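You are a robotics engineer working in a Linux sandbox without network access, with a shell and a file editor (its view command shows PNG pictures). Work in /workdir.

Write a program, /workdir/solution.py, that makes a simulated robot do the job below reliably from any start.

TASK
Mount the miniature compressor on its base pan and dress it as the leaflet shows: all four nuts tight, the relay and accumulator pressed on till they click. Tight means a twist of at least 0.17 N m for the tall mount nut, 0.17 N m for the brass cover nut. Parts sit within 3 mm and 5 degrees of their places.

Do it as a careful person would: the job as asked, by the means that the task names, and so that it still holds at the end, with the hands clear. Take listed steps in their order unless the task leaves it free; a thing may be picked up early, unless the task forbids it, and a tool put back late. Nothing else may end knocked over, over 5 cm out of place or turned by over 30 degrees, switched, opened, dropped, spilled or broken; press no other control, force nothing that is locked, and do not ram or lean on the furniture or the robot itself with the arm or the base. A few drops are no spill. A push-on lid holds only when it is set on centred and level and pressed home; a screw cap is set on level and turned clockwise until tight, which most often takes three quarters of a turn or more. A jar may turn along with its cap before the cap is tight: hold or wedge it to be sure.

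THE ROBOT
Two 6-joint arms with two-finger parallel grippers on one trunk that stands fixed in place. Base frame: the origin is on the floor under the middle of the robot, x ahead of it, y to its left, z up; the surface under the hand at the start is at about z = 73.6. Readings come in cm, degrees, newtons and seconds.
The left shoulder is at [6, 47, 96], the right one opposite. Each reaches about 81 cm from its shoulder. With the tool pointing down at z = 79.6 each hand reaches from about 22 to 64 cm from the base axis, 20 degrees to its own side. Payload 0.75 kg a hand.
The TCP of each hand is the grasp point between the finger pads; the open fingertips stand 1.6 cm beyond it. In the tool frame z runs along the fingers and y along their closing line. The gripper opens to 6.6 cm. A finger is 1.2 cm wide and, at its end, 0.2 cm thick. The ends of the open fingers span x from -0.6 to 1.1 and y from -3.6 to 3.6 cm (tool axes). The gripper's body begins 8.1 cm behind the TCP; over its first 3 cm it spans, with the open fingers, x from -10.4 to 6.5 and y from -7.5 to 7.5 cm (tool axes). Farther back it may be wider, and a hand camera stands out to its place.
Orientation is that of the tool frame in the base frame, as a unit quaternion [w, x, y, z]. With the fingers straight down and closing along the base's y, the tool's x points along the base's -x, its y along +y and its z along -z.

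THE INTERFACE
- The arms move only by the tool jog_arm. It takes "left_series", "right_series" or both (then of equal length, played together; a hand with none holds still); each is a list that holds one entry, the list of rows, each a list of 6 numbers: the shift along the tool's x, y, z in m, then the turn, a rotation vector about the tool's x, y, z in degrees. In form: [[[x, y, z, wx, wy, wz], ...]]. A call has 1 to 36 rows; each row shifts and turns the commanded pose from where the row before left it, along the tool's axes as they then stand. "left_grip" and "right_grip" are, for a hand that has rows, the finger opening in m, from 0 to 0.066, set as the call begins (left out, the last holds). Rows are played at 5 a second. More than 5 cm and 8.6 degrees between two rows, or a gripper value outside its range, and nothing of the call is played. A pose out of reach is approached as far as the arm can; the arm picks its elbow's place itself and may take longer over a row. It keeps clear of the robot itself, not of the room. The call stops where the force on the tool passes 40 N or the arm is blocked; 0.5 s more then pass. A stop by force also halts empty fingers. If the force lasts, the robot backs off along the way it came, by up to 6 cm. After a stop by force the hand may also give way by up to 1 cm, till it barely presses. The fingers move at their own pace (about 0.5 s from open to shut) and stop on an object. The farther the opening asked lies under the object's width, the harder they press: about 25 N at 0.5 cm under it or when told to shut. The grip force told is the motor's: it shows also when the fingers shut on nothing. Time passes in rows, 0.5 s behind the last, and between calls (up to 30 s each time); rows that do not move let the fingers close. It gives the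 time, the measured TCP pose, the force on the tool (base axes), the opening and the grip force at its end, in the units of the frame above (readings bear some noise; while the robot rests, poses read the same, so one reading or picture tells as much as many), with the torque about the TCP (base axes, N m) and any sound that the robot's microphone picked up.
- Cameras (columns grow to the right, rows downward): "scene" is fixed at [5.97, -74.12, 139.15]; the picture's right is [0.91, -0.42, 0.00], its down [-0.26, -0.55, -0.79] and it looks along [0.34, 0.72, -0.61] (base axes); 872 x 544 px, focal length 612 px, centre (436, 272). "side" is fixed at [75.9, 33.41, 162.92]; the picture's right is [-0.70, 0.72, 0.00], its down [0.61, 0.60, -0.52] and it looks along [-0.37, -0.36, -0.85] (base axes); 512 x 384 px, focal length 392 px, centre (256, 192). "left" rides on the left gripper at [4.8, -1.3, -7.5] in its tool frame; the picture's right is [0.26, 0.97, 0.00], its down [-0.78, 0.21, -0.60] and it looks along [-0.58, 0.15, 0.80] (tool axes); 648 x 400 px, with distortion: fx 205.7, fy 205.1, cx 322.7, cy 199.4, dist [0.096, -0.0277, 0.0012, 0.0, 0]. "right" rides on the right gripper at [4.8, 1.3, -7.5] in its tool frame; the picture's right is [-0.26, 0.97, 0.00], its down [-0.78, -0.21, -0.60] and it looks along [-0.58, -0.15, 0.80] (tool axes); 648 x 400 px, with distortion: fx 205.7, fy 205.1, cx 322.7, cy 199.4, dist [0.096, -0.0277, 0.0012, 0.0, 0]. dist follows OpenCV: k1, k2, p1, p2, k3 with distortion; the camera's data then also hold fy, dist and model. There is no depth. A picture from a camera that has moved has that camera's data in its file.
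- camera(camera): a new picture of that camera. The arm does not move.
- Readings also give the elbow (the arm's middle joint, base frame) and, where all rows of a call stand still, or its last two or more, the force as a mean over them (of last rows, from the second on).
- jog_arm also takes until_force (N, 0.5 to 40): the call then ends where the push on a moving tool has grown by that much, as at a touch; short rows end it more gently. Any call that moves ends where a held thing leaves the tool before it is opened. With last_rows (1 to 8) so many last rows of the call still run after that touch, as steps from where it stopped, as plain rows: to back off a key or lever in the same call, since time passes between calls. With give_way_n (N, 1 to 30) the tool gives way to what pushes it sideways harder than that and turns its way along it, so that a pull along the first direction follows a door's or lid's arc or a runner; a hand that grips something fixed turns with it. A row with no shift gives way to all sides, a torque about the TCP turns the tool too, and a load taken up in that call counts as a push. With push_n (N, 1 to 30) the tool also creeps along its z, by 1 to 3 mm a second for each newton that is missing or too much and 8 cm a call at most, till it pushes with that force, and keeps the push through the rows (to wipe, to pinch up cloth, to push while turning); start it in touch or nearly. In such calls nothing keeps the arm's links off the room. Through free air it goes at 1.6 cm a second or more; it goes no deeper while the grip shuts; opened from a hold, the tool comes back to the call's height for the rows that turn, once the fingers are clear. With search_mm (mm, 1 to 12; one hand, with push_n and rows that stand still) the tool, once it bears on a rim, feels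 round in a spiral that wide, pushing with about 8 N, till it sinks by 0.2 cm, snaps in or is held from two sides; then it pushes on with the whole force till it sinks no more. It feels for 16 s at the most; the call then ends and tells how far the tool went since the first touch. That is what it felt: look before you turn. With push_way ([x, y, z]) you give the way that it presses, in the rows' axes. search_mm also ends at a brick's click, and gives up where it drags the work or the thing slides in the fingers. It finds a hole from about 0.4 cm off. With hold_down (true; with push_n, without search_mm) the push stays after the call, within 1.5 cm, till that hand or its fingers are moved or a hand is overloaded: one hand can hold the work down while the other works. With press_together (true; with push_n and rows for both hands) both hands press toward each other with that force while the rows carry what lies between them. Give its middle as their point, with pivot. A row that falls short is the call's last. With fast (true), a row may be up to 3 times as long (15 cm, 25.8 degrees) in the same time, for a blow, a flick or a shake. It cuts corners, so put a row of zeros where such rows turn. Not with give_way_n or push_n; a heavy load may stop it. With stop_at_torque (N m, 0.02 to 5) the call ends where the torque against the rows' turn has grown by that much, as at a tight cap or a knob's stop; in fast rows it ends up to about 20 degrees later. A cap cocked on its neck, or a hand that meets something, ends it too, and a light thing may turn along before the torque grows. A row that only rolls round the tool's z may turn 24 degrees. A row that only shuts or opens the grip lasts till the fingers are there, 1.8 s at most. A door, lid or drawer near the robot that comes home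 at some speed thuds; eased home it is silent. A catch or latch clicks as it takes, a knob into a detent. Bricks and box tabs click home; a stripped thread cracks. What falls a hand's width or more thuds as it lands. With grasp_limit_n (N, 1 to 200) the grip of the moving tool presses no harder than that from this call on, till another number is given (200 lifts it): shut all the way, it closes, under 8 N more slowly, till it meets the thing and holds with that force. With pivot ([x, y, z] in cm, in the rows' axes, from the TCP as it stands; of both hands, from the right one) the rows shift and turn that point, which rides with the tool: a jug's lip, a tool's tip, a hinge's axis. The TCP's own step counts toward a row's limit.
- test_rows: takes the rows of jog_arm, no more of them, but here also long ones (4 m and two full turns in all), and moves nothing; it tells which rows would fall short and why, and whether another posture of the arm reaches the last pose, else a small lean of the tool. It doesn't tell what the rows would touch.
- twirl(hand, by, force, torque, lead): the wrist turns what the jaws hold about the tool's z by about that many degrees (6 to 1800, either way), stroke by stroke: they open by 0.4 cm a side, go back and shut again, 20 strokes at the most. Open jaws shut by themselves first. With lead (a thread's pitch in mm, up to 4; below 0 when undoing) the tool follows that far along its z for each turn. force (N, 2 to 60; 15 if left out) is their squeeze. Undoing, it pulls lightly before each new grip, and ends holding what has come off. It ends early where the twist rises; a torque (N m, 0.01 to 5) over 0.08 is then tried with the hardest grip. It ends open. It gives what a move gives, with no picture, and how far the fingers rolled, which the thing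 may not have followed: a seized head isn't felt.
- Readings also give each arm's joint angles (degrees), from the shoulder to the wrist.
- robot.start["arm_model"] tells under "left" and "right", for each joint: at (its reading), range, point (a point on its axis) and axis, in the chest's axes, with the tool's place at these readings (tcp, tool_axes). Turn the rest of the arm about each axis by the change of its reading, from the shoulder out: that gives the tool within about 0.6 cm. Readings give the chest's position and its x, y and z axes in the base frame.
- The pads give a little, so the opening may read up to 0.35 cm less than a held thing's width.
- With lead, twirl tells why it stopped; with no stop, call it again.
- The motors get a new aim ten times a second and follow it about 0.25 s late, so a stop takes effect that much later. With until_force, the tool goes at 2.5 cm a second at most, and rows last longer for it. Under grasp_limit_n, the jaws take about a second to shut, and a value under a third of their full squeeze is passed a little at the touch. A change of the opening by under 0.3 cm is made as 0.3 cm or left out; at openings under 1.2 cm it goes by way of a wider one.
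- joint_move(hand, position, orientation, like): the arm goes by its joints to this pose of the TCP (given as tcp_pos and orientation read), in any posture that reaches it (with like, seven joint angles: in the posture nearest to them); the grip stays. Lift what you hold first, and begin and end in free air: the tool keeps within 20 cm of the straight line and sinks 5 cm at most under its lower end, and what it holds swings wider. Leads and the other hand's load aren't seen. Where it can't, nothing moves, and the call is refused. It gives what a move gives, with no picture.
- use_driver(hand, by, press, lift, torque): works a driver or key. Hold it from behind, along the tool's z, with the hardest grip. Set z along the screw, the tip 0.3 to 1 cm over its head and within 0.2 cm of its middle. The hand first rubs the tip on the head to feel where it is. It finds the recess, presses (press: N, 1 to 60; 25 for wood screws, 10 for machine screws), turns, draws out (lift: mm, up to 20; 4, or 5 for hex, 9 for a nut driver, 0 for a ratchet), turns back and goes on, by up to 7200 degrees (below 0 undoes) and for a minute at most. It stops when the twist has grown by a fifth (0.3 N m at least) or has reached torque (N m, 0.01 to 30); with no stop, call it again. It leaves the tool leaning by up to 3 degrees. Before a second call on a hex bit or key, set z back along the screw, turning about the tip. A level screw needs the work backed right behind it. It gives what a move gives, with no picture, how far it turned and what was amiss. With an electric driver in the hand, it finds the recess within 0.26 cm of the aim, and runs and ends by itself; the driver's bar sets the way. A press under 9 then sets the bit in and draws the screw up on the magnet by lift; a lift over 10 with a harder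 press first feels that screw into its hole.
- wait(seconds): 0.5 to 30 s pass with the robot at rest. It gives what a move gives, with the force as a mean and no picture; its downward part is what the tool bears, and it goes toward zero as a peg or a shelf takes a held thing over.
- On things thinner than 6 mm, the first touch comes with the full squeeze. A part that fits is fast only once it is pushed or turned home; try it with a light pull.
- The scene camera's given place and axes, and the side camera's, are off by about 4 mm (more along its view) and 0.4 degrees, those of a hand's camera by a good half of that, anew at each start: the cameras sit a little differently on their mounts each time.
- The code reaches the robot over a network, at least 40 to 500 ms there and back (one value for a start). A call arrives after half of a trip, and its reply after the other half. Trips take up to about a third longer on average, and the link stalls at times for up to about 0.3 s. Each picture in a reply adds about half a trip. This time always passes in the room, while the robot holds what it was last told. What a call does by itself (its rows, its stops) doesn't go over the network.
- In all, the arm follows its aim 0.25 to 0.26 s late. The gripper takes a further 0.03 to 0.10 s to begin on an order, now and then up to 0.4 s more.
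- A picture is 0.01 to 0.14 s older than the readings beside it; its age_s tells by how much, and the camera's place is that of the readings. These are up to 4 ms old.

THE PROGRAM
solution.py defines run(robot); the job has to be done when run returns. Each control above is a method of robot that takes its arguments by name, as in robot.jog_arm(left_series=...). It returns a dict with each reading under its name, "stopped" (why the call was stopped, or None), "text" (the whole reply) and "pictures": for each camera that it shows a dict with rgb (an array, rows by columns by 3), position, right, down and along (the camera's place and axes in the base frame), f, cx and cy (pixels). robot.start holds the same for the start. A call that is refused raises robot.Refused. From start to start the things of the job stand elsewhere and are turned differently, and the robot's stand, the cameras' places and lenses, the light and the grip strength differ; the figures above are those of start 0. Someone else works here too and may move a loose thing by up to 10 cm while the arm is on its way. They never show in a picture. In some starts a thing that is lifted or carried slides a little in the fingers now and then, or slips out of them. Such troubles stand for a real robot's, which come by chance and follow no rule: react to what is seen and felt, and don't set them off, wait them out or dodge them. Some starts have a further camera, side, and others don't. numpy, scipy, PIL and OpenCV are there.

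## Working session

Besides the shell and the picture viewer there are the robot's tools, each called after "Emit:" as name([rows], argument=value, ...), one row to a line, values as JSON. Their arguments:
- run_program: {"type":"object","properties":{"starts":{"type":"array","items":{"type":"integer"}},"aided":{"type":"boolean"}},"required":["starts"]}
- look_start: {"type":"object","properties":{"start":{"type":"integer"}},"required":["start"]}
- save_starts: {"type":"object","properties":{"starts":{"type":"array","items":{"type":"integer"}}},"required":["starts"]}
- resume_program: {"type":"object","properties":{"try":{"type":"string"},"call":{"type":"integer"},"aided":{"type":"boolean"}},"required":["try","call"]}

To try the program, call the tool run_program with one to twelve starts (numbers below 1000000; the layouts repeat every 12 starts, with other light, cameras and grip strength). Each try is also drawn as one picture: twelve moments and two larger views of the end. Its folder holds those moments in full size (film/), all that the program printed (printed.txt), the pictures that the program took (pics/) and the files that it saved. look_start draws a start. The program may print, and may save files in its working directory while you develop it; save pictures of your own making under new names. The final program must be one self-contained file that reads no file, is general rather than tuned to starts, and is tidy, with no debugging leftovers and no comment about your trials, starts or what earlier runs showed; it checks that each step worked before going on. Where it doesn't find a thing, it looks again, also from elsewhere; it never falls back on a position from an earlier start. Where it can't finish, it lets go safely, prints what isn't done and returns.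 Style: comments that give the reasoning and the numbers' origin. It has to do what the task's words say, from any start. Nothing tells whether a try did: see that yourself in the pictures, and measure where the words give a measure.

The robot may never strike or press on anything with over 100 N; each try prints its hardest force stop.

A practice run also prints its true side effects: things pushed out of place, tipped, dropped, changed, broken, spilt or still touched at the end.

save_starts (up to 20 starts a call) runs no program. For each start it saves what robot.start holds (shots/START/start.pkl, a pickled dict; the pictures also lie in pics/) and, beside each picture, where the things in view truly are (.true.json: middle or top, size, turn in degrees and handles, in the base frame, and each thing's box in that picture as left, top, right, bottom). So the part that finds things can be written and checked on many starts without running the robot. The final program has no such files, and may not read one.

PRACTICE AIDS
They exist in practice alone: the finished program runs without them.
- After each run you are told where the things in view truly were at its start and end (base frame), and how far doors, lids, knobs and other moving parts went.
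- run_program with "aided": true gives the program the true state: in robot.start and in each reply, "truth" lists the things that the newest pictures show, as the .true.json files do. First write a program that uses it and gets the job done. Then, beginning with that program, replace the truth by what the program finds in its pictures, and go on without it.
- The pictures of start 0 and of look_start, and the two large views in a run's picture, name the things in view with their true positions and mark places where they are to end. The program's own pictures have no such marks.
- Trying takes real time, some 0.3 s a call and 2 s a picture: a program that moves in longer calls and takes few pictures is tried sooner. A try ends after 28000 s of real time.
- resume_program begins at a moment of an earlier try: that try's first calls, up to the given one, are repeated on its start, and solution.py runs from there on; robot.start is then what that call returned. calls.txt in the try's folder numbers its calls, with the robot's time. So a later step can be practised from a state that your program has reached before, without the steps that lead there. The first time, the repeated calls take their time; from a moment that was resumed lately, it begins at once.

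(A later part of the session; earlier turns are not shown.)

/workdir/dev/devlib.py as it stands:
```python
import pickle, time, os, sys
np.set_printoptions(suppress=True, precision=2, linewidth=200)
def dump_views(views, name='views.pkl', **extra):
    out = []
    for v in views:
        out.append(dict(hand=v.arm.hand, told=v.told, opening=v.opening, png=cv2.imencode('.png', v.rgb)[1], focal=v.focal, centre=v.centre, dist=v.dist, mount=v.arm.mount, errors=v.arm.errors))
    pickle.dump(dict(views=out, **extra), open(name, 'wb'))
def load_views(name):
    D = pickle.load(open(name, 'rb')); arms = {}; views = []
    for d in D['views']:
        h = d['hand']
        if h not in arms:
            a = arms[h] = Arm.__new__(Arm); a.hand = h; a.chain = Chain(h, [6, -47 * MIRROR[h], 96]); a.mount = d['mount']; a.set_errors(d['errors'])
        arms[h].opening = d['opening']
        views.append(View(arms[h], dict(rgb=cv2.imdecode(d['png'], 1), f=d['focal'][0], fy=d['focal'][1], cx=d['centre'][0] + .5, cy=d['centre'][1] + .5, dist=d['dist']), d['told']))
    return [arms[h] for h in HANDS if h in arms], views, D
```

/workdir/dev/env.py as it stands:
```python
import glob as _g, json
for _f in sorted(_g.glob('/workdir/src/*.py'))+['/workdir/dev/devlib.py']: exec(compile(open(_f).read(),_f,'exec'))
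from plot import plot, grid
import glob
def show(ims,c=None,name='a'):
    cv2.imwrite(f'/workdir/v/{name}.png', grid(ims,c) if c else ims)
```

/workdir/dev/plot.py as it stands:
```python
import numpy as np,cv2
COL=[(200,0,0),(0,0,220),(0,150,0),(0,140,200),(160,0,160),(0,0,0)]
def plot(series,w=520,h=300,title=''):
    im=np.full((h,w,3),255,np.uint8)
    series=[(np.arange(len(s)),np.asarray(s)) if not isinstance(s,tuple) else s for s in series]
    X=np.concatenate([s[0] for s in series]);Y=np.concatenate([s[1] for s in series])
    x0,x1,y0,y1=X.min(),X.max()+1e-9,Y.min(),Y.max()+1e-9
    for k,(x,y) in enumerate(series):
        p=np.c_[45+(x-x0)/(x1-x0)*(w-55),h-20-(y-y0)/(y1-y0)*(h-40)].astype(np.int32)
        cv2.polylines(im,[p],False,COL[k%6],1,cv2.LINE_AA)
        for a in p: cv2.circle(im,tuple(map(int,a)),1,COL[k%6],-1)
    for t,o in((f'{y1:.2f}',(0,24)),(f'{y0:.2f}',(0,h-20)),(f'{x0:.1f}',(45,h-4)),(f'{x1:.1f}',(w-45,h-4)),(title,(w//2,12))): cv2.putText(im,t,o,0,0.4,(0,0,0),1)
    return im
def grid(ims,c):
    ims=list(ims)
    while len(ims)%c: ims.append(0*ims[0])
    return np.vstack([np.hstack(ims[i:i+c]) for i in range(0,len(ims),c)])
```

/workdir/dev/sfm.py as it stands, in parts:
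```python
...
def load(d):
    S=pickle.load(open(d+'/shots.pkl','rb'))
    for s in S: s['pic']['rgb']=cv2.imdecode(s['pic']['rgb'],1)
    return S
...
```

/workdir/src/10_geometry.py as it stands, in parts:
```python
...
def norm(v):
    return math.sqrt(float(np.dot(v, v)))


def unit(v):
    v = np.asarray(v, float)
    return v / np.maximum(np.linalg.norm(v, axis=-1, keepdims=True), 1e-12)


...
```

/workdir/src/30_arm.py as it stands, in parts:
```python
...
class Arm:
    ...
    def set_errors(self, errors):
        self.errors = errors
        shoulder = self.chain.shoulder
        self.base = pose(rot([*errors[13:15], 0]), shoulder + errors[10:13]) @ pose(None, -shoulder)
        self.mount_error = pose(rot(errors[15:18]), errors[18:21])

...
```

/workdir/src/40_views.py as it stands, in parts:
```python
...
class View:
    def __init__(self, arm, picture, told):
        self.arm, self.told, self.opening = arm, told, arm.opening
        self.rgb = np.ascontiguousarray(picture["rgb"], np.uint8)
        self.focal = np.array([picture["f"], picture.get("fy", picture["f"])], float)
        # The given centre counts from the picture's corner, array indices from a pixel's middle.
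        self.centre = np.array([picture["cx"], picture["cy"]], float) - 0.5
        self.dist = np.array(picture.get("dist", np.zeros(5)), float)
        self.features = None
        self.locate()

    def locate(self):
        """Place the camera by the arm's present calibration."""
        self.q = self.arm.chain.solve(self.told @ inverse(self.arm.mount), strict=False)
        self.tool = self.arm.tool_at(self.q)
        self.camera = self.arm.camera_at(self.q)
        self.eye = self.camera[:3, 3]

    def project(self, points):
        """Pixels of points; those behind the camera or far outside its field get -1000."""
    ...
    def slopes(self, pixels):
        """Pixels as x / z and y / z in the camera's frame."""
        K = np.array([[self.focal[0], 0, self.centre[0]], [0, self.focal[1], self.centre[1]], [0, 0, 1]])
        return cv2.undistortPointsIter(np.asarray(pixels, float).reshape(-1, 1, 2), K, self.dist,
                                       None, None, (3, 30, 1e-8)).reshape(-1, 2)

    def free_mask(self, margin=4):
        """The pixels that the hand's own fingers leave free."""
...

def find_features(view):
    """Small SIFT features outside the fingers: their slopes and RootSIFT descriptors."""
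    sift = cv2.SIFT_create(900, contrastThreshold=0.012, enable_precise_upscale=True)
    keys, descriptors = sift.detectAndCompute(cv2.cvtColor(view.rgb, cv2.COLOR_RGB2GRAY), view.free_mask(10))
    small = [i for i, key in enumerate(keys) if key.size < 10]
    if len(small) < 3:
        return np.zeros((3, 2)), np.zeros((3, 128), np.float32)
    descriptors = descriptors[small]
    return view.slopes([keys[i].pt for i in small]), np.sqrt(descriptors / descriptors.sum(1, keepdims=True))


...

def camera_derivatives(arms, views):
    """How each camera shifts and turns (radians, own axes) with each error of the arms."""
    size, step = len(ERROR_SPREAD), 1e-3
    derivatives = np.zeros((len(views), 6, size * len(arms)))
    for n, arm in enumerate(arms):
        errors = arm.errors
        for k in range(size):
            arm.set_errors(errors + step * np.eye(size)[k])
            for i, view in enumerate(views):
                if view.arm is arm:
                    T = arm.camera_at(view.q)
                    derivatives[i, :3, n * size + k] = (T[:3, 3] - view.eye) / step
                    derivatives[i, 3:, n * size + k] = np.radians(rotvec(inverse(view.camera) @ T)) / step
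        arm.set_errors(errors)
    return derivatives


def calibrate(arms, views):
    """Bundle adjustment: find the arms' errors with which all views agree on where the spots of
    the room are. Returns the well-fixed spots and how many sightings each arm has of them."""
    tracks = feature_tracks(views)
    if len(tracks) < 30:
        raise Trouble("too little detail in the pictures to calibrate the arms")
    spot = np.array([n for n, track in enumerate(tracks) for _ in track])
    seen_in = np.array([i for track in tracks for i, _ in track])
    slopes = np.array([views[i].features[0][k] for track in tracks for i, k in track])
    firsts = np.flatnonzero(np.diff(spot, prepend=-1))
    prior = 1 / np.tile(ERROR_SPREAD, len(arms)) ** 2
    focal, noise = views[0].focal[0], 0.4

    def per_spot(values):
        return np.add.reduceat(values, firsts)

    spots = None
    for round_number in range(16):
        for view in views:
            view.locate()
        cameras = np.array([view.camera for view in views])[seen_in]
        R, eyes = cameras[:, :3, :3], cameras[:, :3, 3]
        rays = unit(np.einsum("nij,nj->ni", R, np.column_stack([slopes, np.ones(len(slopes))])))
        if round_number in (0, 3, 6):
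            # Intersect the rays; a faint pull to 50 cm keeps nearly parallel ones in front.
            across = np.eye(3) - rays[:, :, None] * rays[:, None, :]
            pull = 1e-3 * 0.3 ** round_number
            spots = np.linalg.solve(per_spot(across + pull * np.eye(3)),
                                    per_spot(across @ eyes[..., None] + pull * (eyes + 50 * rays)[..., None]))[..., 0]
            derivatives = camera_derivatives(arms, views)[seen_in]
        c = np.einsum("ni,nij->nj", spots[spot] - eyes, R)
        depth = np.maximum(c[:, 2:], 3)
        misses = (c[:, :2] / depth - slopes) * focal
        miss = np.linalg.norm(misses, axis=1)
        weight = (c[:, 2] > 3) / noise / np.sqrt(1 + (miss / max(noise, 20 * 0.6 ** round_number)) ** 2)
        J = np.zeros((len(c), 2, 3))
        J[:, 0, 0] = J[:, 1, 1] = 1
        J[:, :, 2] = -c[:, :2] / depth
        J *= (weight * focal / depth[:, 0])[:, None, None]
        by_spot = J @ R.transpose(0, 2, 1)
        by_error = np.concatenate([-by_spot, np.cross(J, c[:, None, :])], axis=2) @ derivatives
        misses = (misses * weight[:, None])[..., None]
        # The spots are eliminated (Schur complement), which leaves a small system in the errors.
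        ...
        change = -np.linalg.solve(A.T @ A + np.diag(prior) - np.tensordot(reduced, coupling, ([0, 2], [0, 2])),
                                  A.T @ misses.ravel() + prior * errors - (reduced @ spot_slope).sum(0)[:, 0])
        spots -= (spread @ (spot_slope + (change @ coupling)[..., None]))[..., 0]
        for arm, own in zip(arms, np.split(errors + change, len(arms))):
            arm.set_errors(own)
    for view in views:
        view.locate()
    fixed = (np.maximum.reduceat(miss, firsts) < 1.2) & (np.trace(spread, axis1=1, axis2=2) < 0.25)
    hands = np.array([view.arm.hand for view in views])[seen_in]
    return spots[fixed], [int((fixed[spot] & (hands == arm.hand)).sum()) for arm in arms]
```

View /workdir/v/a.png

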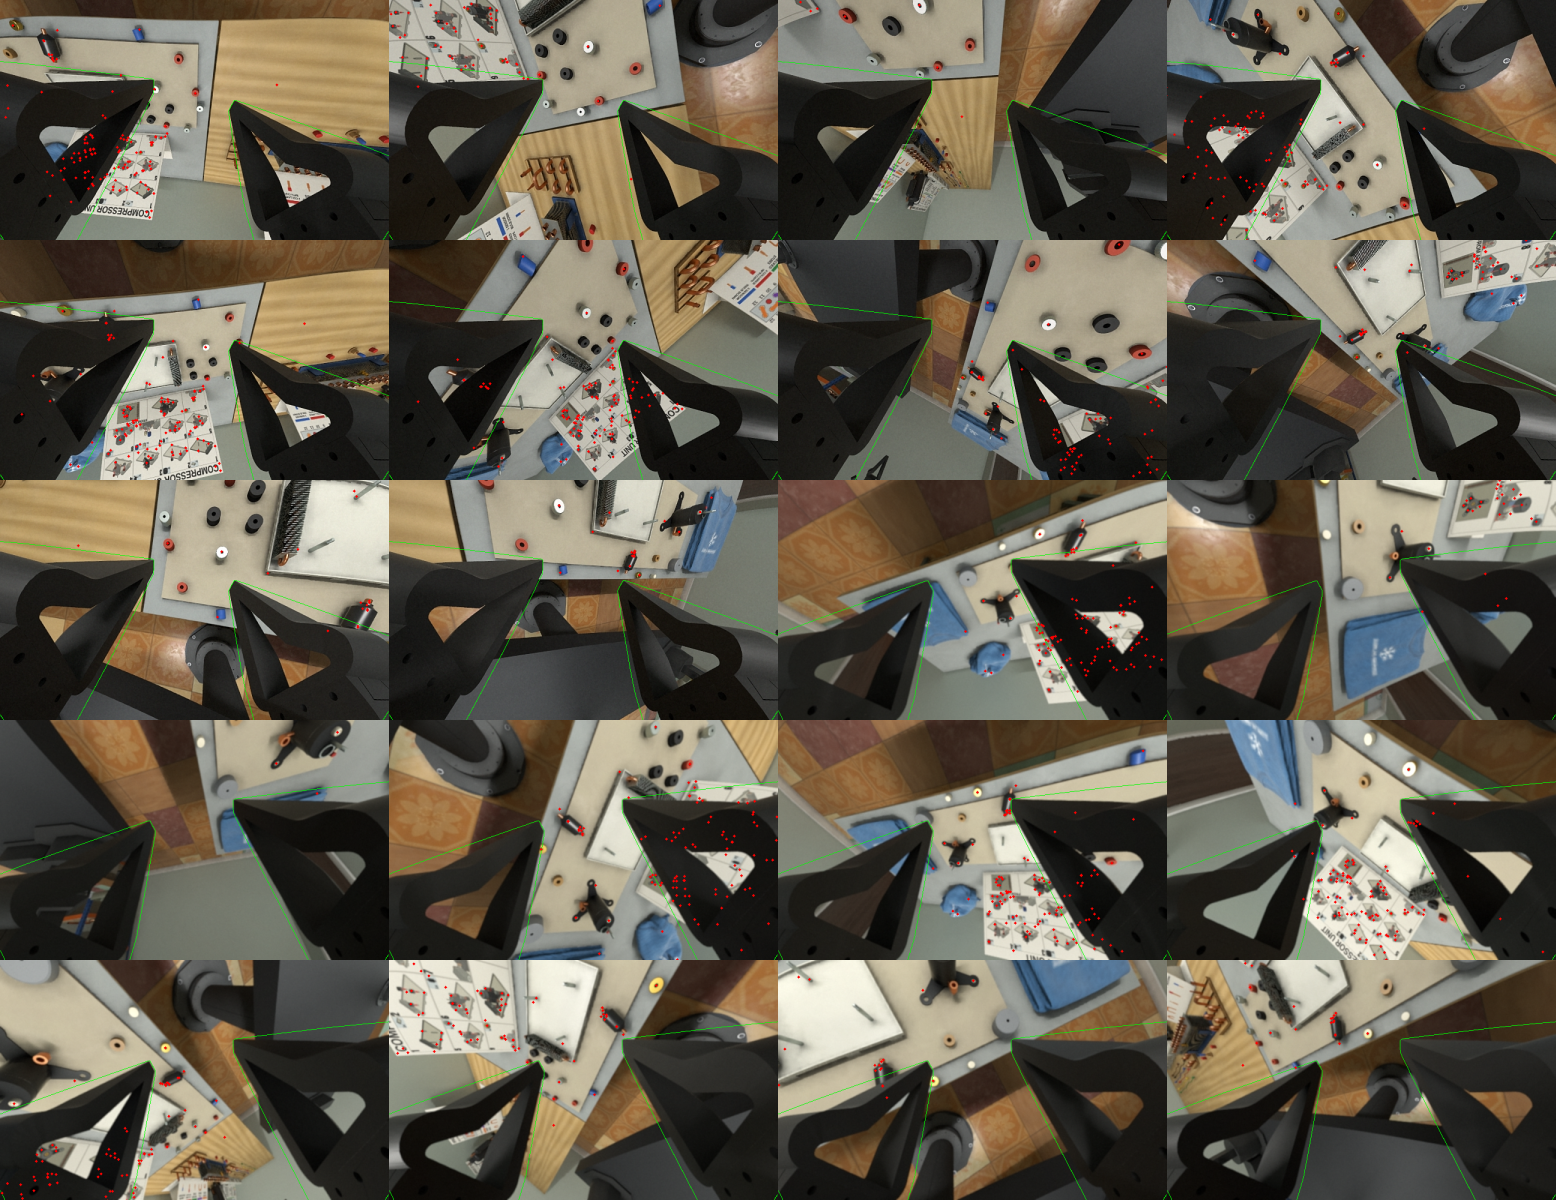

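View /workdir/v/b.png

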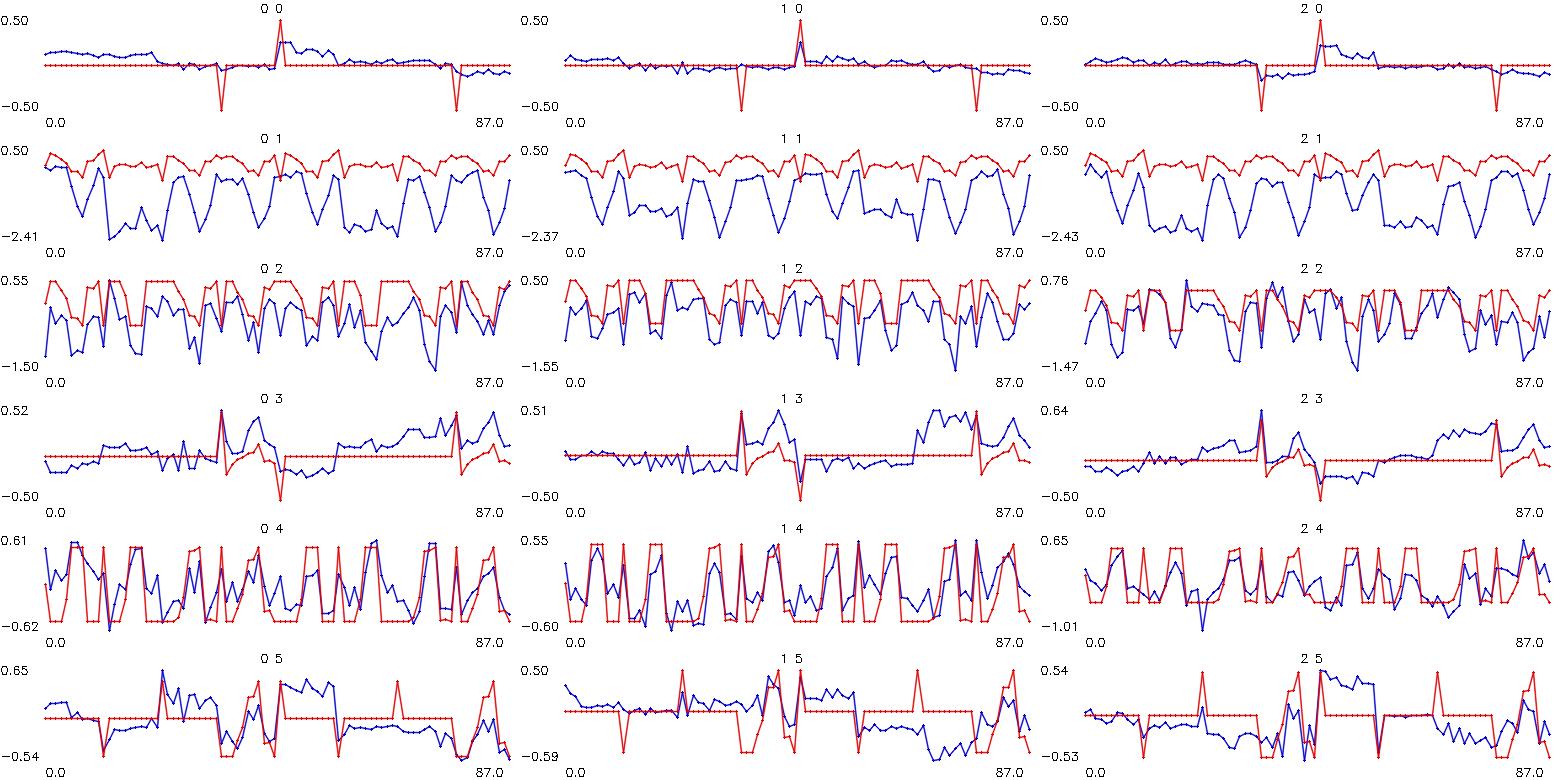

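```bash
cd /workdir/dev && python3 - <<'E'
import numpy as np
np.set_printoptions(suppress=True,precision=2,linewidth=200)
R=np.load('lag.npy'); lag=R[:,9:15]; q=np.radians(R[:,15:21]); dq=R[:,21:27]
u=q[:,1]+.196; f=q[:,1]+q[:,2]
G=[0*u,(np.sin(u)+np.sin(f)),np.sin(f),-np.sin(q[:,4])*np.sin(f)*np.sin(q[:,3]),np.cos(q[:,4])*np.sin(f)*np.cos(q[:,3])+np.sin(q[:,4])*np.cos(f),0*u]
for j in range(1,6):
  for sg in (1,-1):
    m=sg*dq[:,j]>0.25
    A=np.c_[np.ones(m.sum()),G[j][m],G[4][m]*(j<3)]; c=np.linalg.lstsq(A,lag[m,j],rcond=None)[0]; e=lag[m,j]-A@c
    print(j,sg,m.sum(),c,'G',G[j][m].mean().round(2),'mean',lag[m,j].mean().round(2),e.std().round(2),np.array([e[(R[m,0]==s)].mean() for s in range(12)]))
E
python3 - <<'E'
s=open('/workdir/src/40_views.py').read()
a=s.index('def find_features'); b=s.index('def camera_derivatives')
s=s[:a]+'''class Features:
    """The small SIFT features of a view, and their matches with those of other views."""

    def __init__(self, view):
        # The square root brings out the pattern of the dim floor.
        grey = np.sqrt(255.0 * cv2.cvtColor(view.rgb, cv2.COLOR_RGB2GRAY)).astype(np.uint8)
        sift = cv2.SIFT_create(contrastThreshold=0.008, enable_precise_upscale=True)
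        keys = [key for key in sift.detect(grey, view.free_mask(6)) if key.size < 10]
        keys, descriptors = sift.compute(grey, sorted(keys, key=lambda key: -key.response)[:800])
        if len(keys) < 2:
            keys, descriptors = [cv2.KeyPoint(0, 0, 1)] * 2, np.ones((2, 128), np.float32)
        self.view = view
        self.slopes = view.slopes([key.pt for key in keys])
        self.descriptors = np.sqrt(descriptors / descriptors.sum(1, keepdims=True))
        self.alike = {}

    def rays(self, which):
        return unit(np.column_stack([self.slopes[which], np.ones(len(which))])) @ self.view.camera[:3, :3].T

    def matches(self, other, clearness, gate):
        """Rows (ratio, own number, other number) of mutual best matches whose runner-up is
        clearly worse and whose rays pass each other within gate degrees."""
        if other not in self.alike:
            likeness = self.descriptors @ other.descriptors.T
            best = likeness.argmax(1)
            own = np.flatnonzero(likeness.argmax(0)[best] == np.arange(len(best)))
            gaps = np.sqrt(np.maximum(2 + 2 * np.partition(-likeness[own], 1, axis=1)[:, :2], 1e-9))
            self.alike[other] = gaps[:, 0] / gaps[:, 1], own, best[own]
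        ratio, own, theirs = self.alike[other]
        planes = unit(np.cross(other.view.eye - self.view.eye, self.rays(own)))
        keep = (ratio < clearness) & (np.abs((planes * other.rays(theirs)).sum(1)) < math.radians(gate))
        return zip(ratio[keep], own[keep], theirs[keep])


def feature_tracks(features, clearness, gate):
    """For each spot of the room, {view number: feature number}. The clearest matches are joined
    first, and none that would put a spot twice into one view."""
    links = sorted((ratio, i, a, j, b) for i, j in itertools.combinations(range(len(features)), 2)
                   for ratio, a, b in features[i].matches(features[j], clearness, gate))
    track_of = {}
    for _, i, a, j, b in links:
        one, two = track_of.setdefault((i, a), {i: a}), track_of.setdefault((j, b), {j: b})
        if one.keys().isdisjoint(two):
            one.update(two)
            track_of.update(dict.fromkeys(two.items(), one))
    return list({id(track): track for track in track_of.values() if len(track) >= 3}.values())


'''+s[b:]
s=s.replace('''def calibrate(arms, views):
    """Bundle adjustment: find the arms' errors with which all views agree on where the spots of
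    the room are. Returns the well-fixed spots and how many sightings each arm has of them."""
    tracks = feature_tracks(views)
''','''def calibrate(arms, features, gate):
    """Bundle adjustment: find the arms' errors with which all views agree on where the spots of
    the room are. The cameras are off by less than gate degrees beforehand. Returns the
    well-fixed spots."""
    views = [f.view for f in features]
    tracks = feature_tracks(features, 0.75 if gate > 2 else 0.9, gate)
''').replace("views[i].features[0][k] for track in tracks for i, k in track]","features[i].slopes[k] for track in tracks for i, k in track.items()]").replace("for i, _ in track])","for i in track])")
s=s.replace("20 * 0.6 ** round_number","3 * gate * 0.6 ** round_number").replace("range(16)","range(14 if gate > 2 else 6)").replace("pull = 1e-3 * 0.3 ** round_number","pull = 2e-5 * gate ** 2 * 0.3 ** round_number")
s=s.replace('''    hands = np.array([view.arm.hand for view in views])[seen_in]
    return spots[fixed], [int((fixed[spot] & (hands == arm.hand)).sum()) for arm in arms]
''','''    log("calibration", gate, len(tracks), fixed.sum(), np.median(miss), np.bincount(seen_in[miss < 1]))
    return spots[fixed]
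''').replace("        self.features = None\n","")
open('/workdir/src/40_views.py','w').write(s)
E
cat >> devlib.py <<'E'
LOG = None
def log(*a):
    s = ' '.join(f'{x:.2f}' if isinstance(x, (float, np.floating)) else str(x) for x in a)
    if LOG: LOG.write(s + '\n'); LOG.flush()
    else: print(s)
E
python3 - <<'E'
from env import *
for s in (0,1,2,5,11):
    arms,views,D=load_views(f'../runs/009_start{s}/views.pkl')
    for a in arms: a.set_errors(0*a.errors)
    for v in views: v.locate()
    t=time.time(); F=[Features(v) for v in views]
    for g in (8,1,0.4): calibrate(arms,F,g)
    for a in arms: print(a.errors)
    print(time.time()-t)
E
```

```text
1 1 250 [ 1.14 -0.93 -0.22] G 1.64 mean -0.37 0.31 [-0.13 -0.    0.01  0.06  0.03  0.1   0.1  -0.01 -0.04  0.1  -0.21 -0.01]
1 -1 74 [-0.87 -0.62 -0.25] G 1.69 mean -1.94 0.3 [ 0.03 -0.11 -0.1  -0.13 -0.03  0.02 -0.06  0.23  0.1   0.07 -0.11  0.04]
2 1 617 [-0.36  0.31  0.05] G 0.97 mean -0.05 0.29 [-0.06 -0.01  0.15 -0.04 -0.07 -0.   -0.07  0.03  0.01 -0.    0.08 -0.02]
2 -1 236 [ 0.57 -1.54 -0.28] G 0.98 mean -0.94 0.3 [-0.03  0.05  0.02 -0.06  0.06 -0.06 -0.06  0.1  -0.15  0.08  0.06 -0.01]
3 1 33 [-0.17 -0.97  0.  ] G -0.46 mean 0.28 0.13 [ 0.02  0.   -0.04 -0.    0.06 -0.03 -0.02 -0.01  0.09 -0.03 -0.03 -0.02]
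3 -1 57 [0.17 0.07 0.  ] G -0.54 mean 0.13 0.09 [ 0.   -0.03 -0.03  0.03  0.06  0.04 -0.02  0.01  0.08  0.   -0.07 -0.07]
4 1 288 [ 0.26 -0.12  0.  ] G 0.05 mean 0.25 0.22 [ 0.05  0.01 -0.07  0.05 -0.03 -0.01  0.04 -0.06  0.04 -0.02 -0.02  0.01]
4 -1 667 [-0.21 -0.28  0.  ] G 0.07 mean -0.23 0.22 [ 0.04 -0.01 -0.08  0.    0.04  0.03  0.09 -0.05  0.03 -0.03 -0.07  0.02]
5 1 93 [0.09 0.   0.  ] G 0.0 mean 0.09 0.18 [-0.05  0.02 -0.06 -0.01 -0.08 -0.03  0.16  0.01  0.01  0.04  0.07 -0.04]
5 -1 175 [-0.15  0.    0.  ] G 0.0 mean -0.15 0.2 [-0.15  0.06 -0.06  0.08 -0.03  0.11  0.1   0.02 -0.1  -0.04  0.06 -0.04]
calibration 8 543 227 0.25 [ 35  43  23  53 166 191  37 103  38  37  55  56  21  66 165 213  38 107  31  38]
calibration 1 743 321 0.42 [ 57  72  39  73 189 196  48 111  55  54  57  83  40  86 193 228  68 123  59  62]
calibration 0.40 647 351 0.26 [ 51  78  40  73 194 207  50 124  48  52  57  76  40  85 204 241  68 129  53  60]
[-0.6  -0.26  0.23  0.74  2.8   1.07  0.11  0.01 -0.01  0.    0.01 -0.05  0.06  0.07 -0.12  0.03 -0.14 -0.1  -0.19 -0.1   0.3 ]
[ 1.1  -0.45  0.07 -2.21  1.15 -2.91  0.15 -0.06  0.1   0.09 -0.02  0.05 -0.05 -0.11  0.12  0.04 -0.16 -0.14 -0.09 -0.09  0.29]
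2.702089786529541
calibration 8 469 115 0.35 [ 52  56  31  61  90  71  38  52  25  35  44  46  21  44  96  90  73 109  40  58]
calibration 1 702 175 0.50 [ 68  69  53  89 114  92  52  68  40  66  81  72  52  80 143 119 102 130  66  90]
calibration 0.40 584 197 0.31 [ 65  73  53  89 117  92  51  69  41  61  72  80  48  80 145 131  95 122  75  87]
[-0.76  0.42  0.26  3.48 -1.59 -0.23 -0.08 -0.22 -0.    0.07  0.    0.18  0.1  -0.    0.07  0.11 -0.11 -0.08 -0.05  0.06 -0.09]
[ 0.02  0.43  0.38 -0.91 -0.92 -0.91 -0.14  0.04  0.01  0.02 -0.01 -0.18 -0.09 -0.07 -0.08 -0.07  0.09  0.05  0.09 -0.04  0.27]
2.3107845783233643
calibration 8 679 254 0.25 [ 77  67  38  69 177 198  55  79  31  53  86  94  45 101 192 183  82 124  67  75]
calibration 1 923 324 0.42 [105  88  57  84 216 215  72 100  48  73  99 118  67 128 225 222 101 143  89  86]
calibration 0.40 819 367 0.28 [111  92  64  86 226 228  76 101  52  69 101 125  65 129 227 232 113 144  93  96]
[ 0.17  0.16  0.02 -1.27  0.15 -2.31  0.05 -0.12  0.06  0.07  0.01 -0.18  0.2   0.05 -0.22  0.22 -0.01  0.02 -0.05 -0.21  0.17]
[ 1.43 -0.65  0.15 -3.85 -1.43 -2.88  0.12 -0.05  0.01  0.01 -0.01  0.18 -0.18 -0.19  0.21 -0.13 -0.21 -0.16 -0.25 -0.2  -0.18]
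2.824530839920044
calibration 8 473 172 0.27 [ 63  73  21  60 132 130  30  63  15  32  45  44  20  56 132 156  49  99  27  39]
calibration 1 715 246 0.54 [ 72  88  34 101 159 136  47  80  28  41  62  67  37  93 170 175  78 116  52  63]
calibration 0.40 590 275 0.31 [ 78  90  34 102 170 149  40  88  26  40  63  65  39  83 177 182  64 118  49  55]
[ 1.09 -0.06 -0.42 -1.88 -1.79 -1.42 -0.04 -0.13 -0.02  0.   -0.02  0.1  -0.04  0.04 -0.06  0.03  0.05  0.04  0.13 -0.11  0.4 ]
[-1.44 -0.57 -0.09  3.   -0.07 -1.34 -0.02 -0.07 -0.04 -0.01  0.01 -0.1   0.05 -0.01  0.06  0.01  0.16  0.12 -0.09 -0.08  0.29]
2.2933509349823
calibration 8 623 141 0.24 [ 60  58  50  90 118  99  51  73  43  50  90 119  72  71 145 141 107 111  72  97]
calibration 1 891 188 0.38 [ 76  77  76 112 145 104  70  86  60  82 134 154 113 112 201 156 149 126 117 127]
calibration 0.40 796 218 0.25 [ 84  84  77 126 161 117  72  95  60  78 142 161 118 117 220 168 152 142 118 126]
[ 1.12 -0.24  0.27 -4.12 -1.27  1.44  0.1  -0.14 -0.04  0.   -0.01 -0.02 -0.15  0.13 -0.2  -0.08  0.16  0.11 -0.1  -0.11  0.38]
[-1.04 -0.44 -0.24  3.57 -1.41 -0.54  0.09  0.14 -0.09  0.01  0.01  0.01  0.16 -0.02  0.19 -0.06 -0.08 -0.04 -0.23  0.23 -0.06]
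2.4482381343841553
```

```bash
cd /workdir/dev && python3 - <<'E'
from env import *
import env
env.LOG=open('/dev/null','w')
ims=[]
for s in range(12):
    arms,views,D=load_views(f'../runs/009_start{s}/views.pkl')
    F=[Features(v) for v in views]
    for g in (1,0.4): spots=calibrate(arms,F,g)
    dump_views(views,f'../runs/009_start{s}/views.pkl',spots=spots,log=D['log'])
    Y,X=np.meshgrid(np.arange(55,-65,-0.25),np.arange(90,15,-0.25)); P=np.stack([X,Y,0*X+75],-1)
    st=[]
    for v in views:
        uv=v.project(P).astype(np.float32); im=cv2.remap(v.rgb,uv,None,1).astype(np.float32); m=cv2.remap(v.free_mask(),uv,None,0)>0
        m&=np.linalg.norm(P[...,:2]-v.eye[:2],axis=-1)<1.7*(v.eye[2]-75)
        im[~m]=np.nan; st.append(im)
    import warnings; warnings.simplefilter('ignore')
    im=np.nan_to_num(np.nanmedian(st,0)).astype(np.uint8)[...,::-1].copy()
    for p in spots:
        if p[2]>80: cv2.circle(im,(int((55-p[1])*4),int((90-p[0])*4)),1,(0,0,255),-1)
    ims.append(im)
show(ims,3)
E
```

```text
(no output)
```

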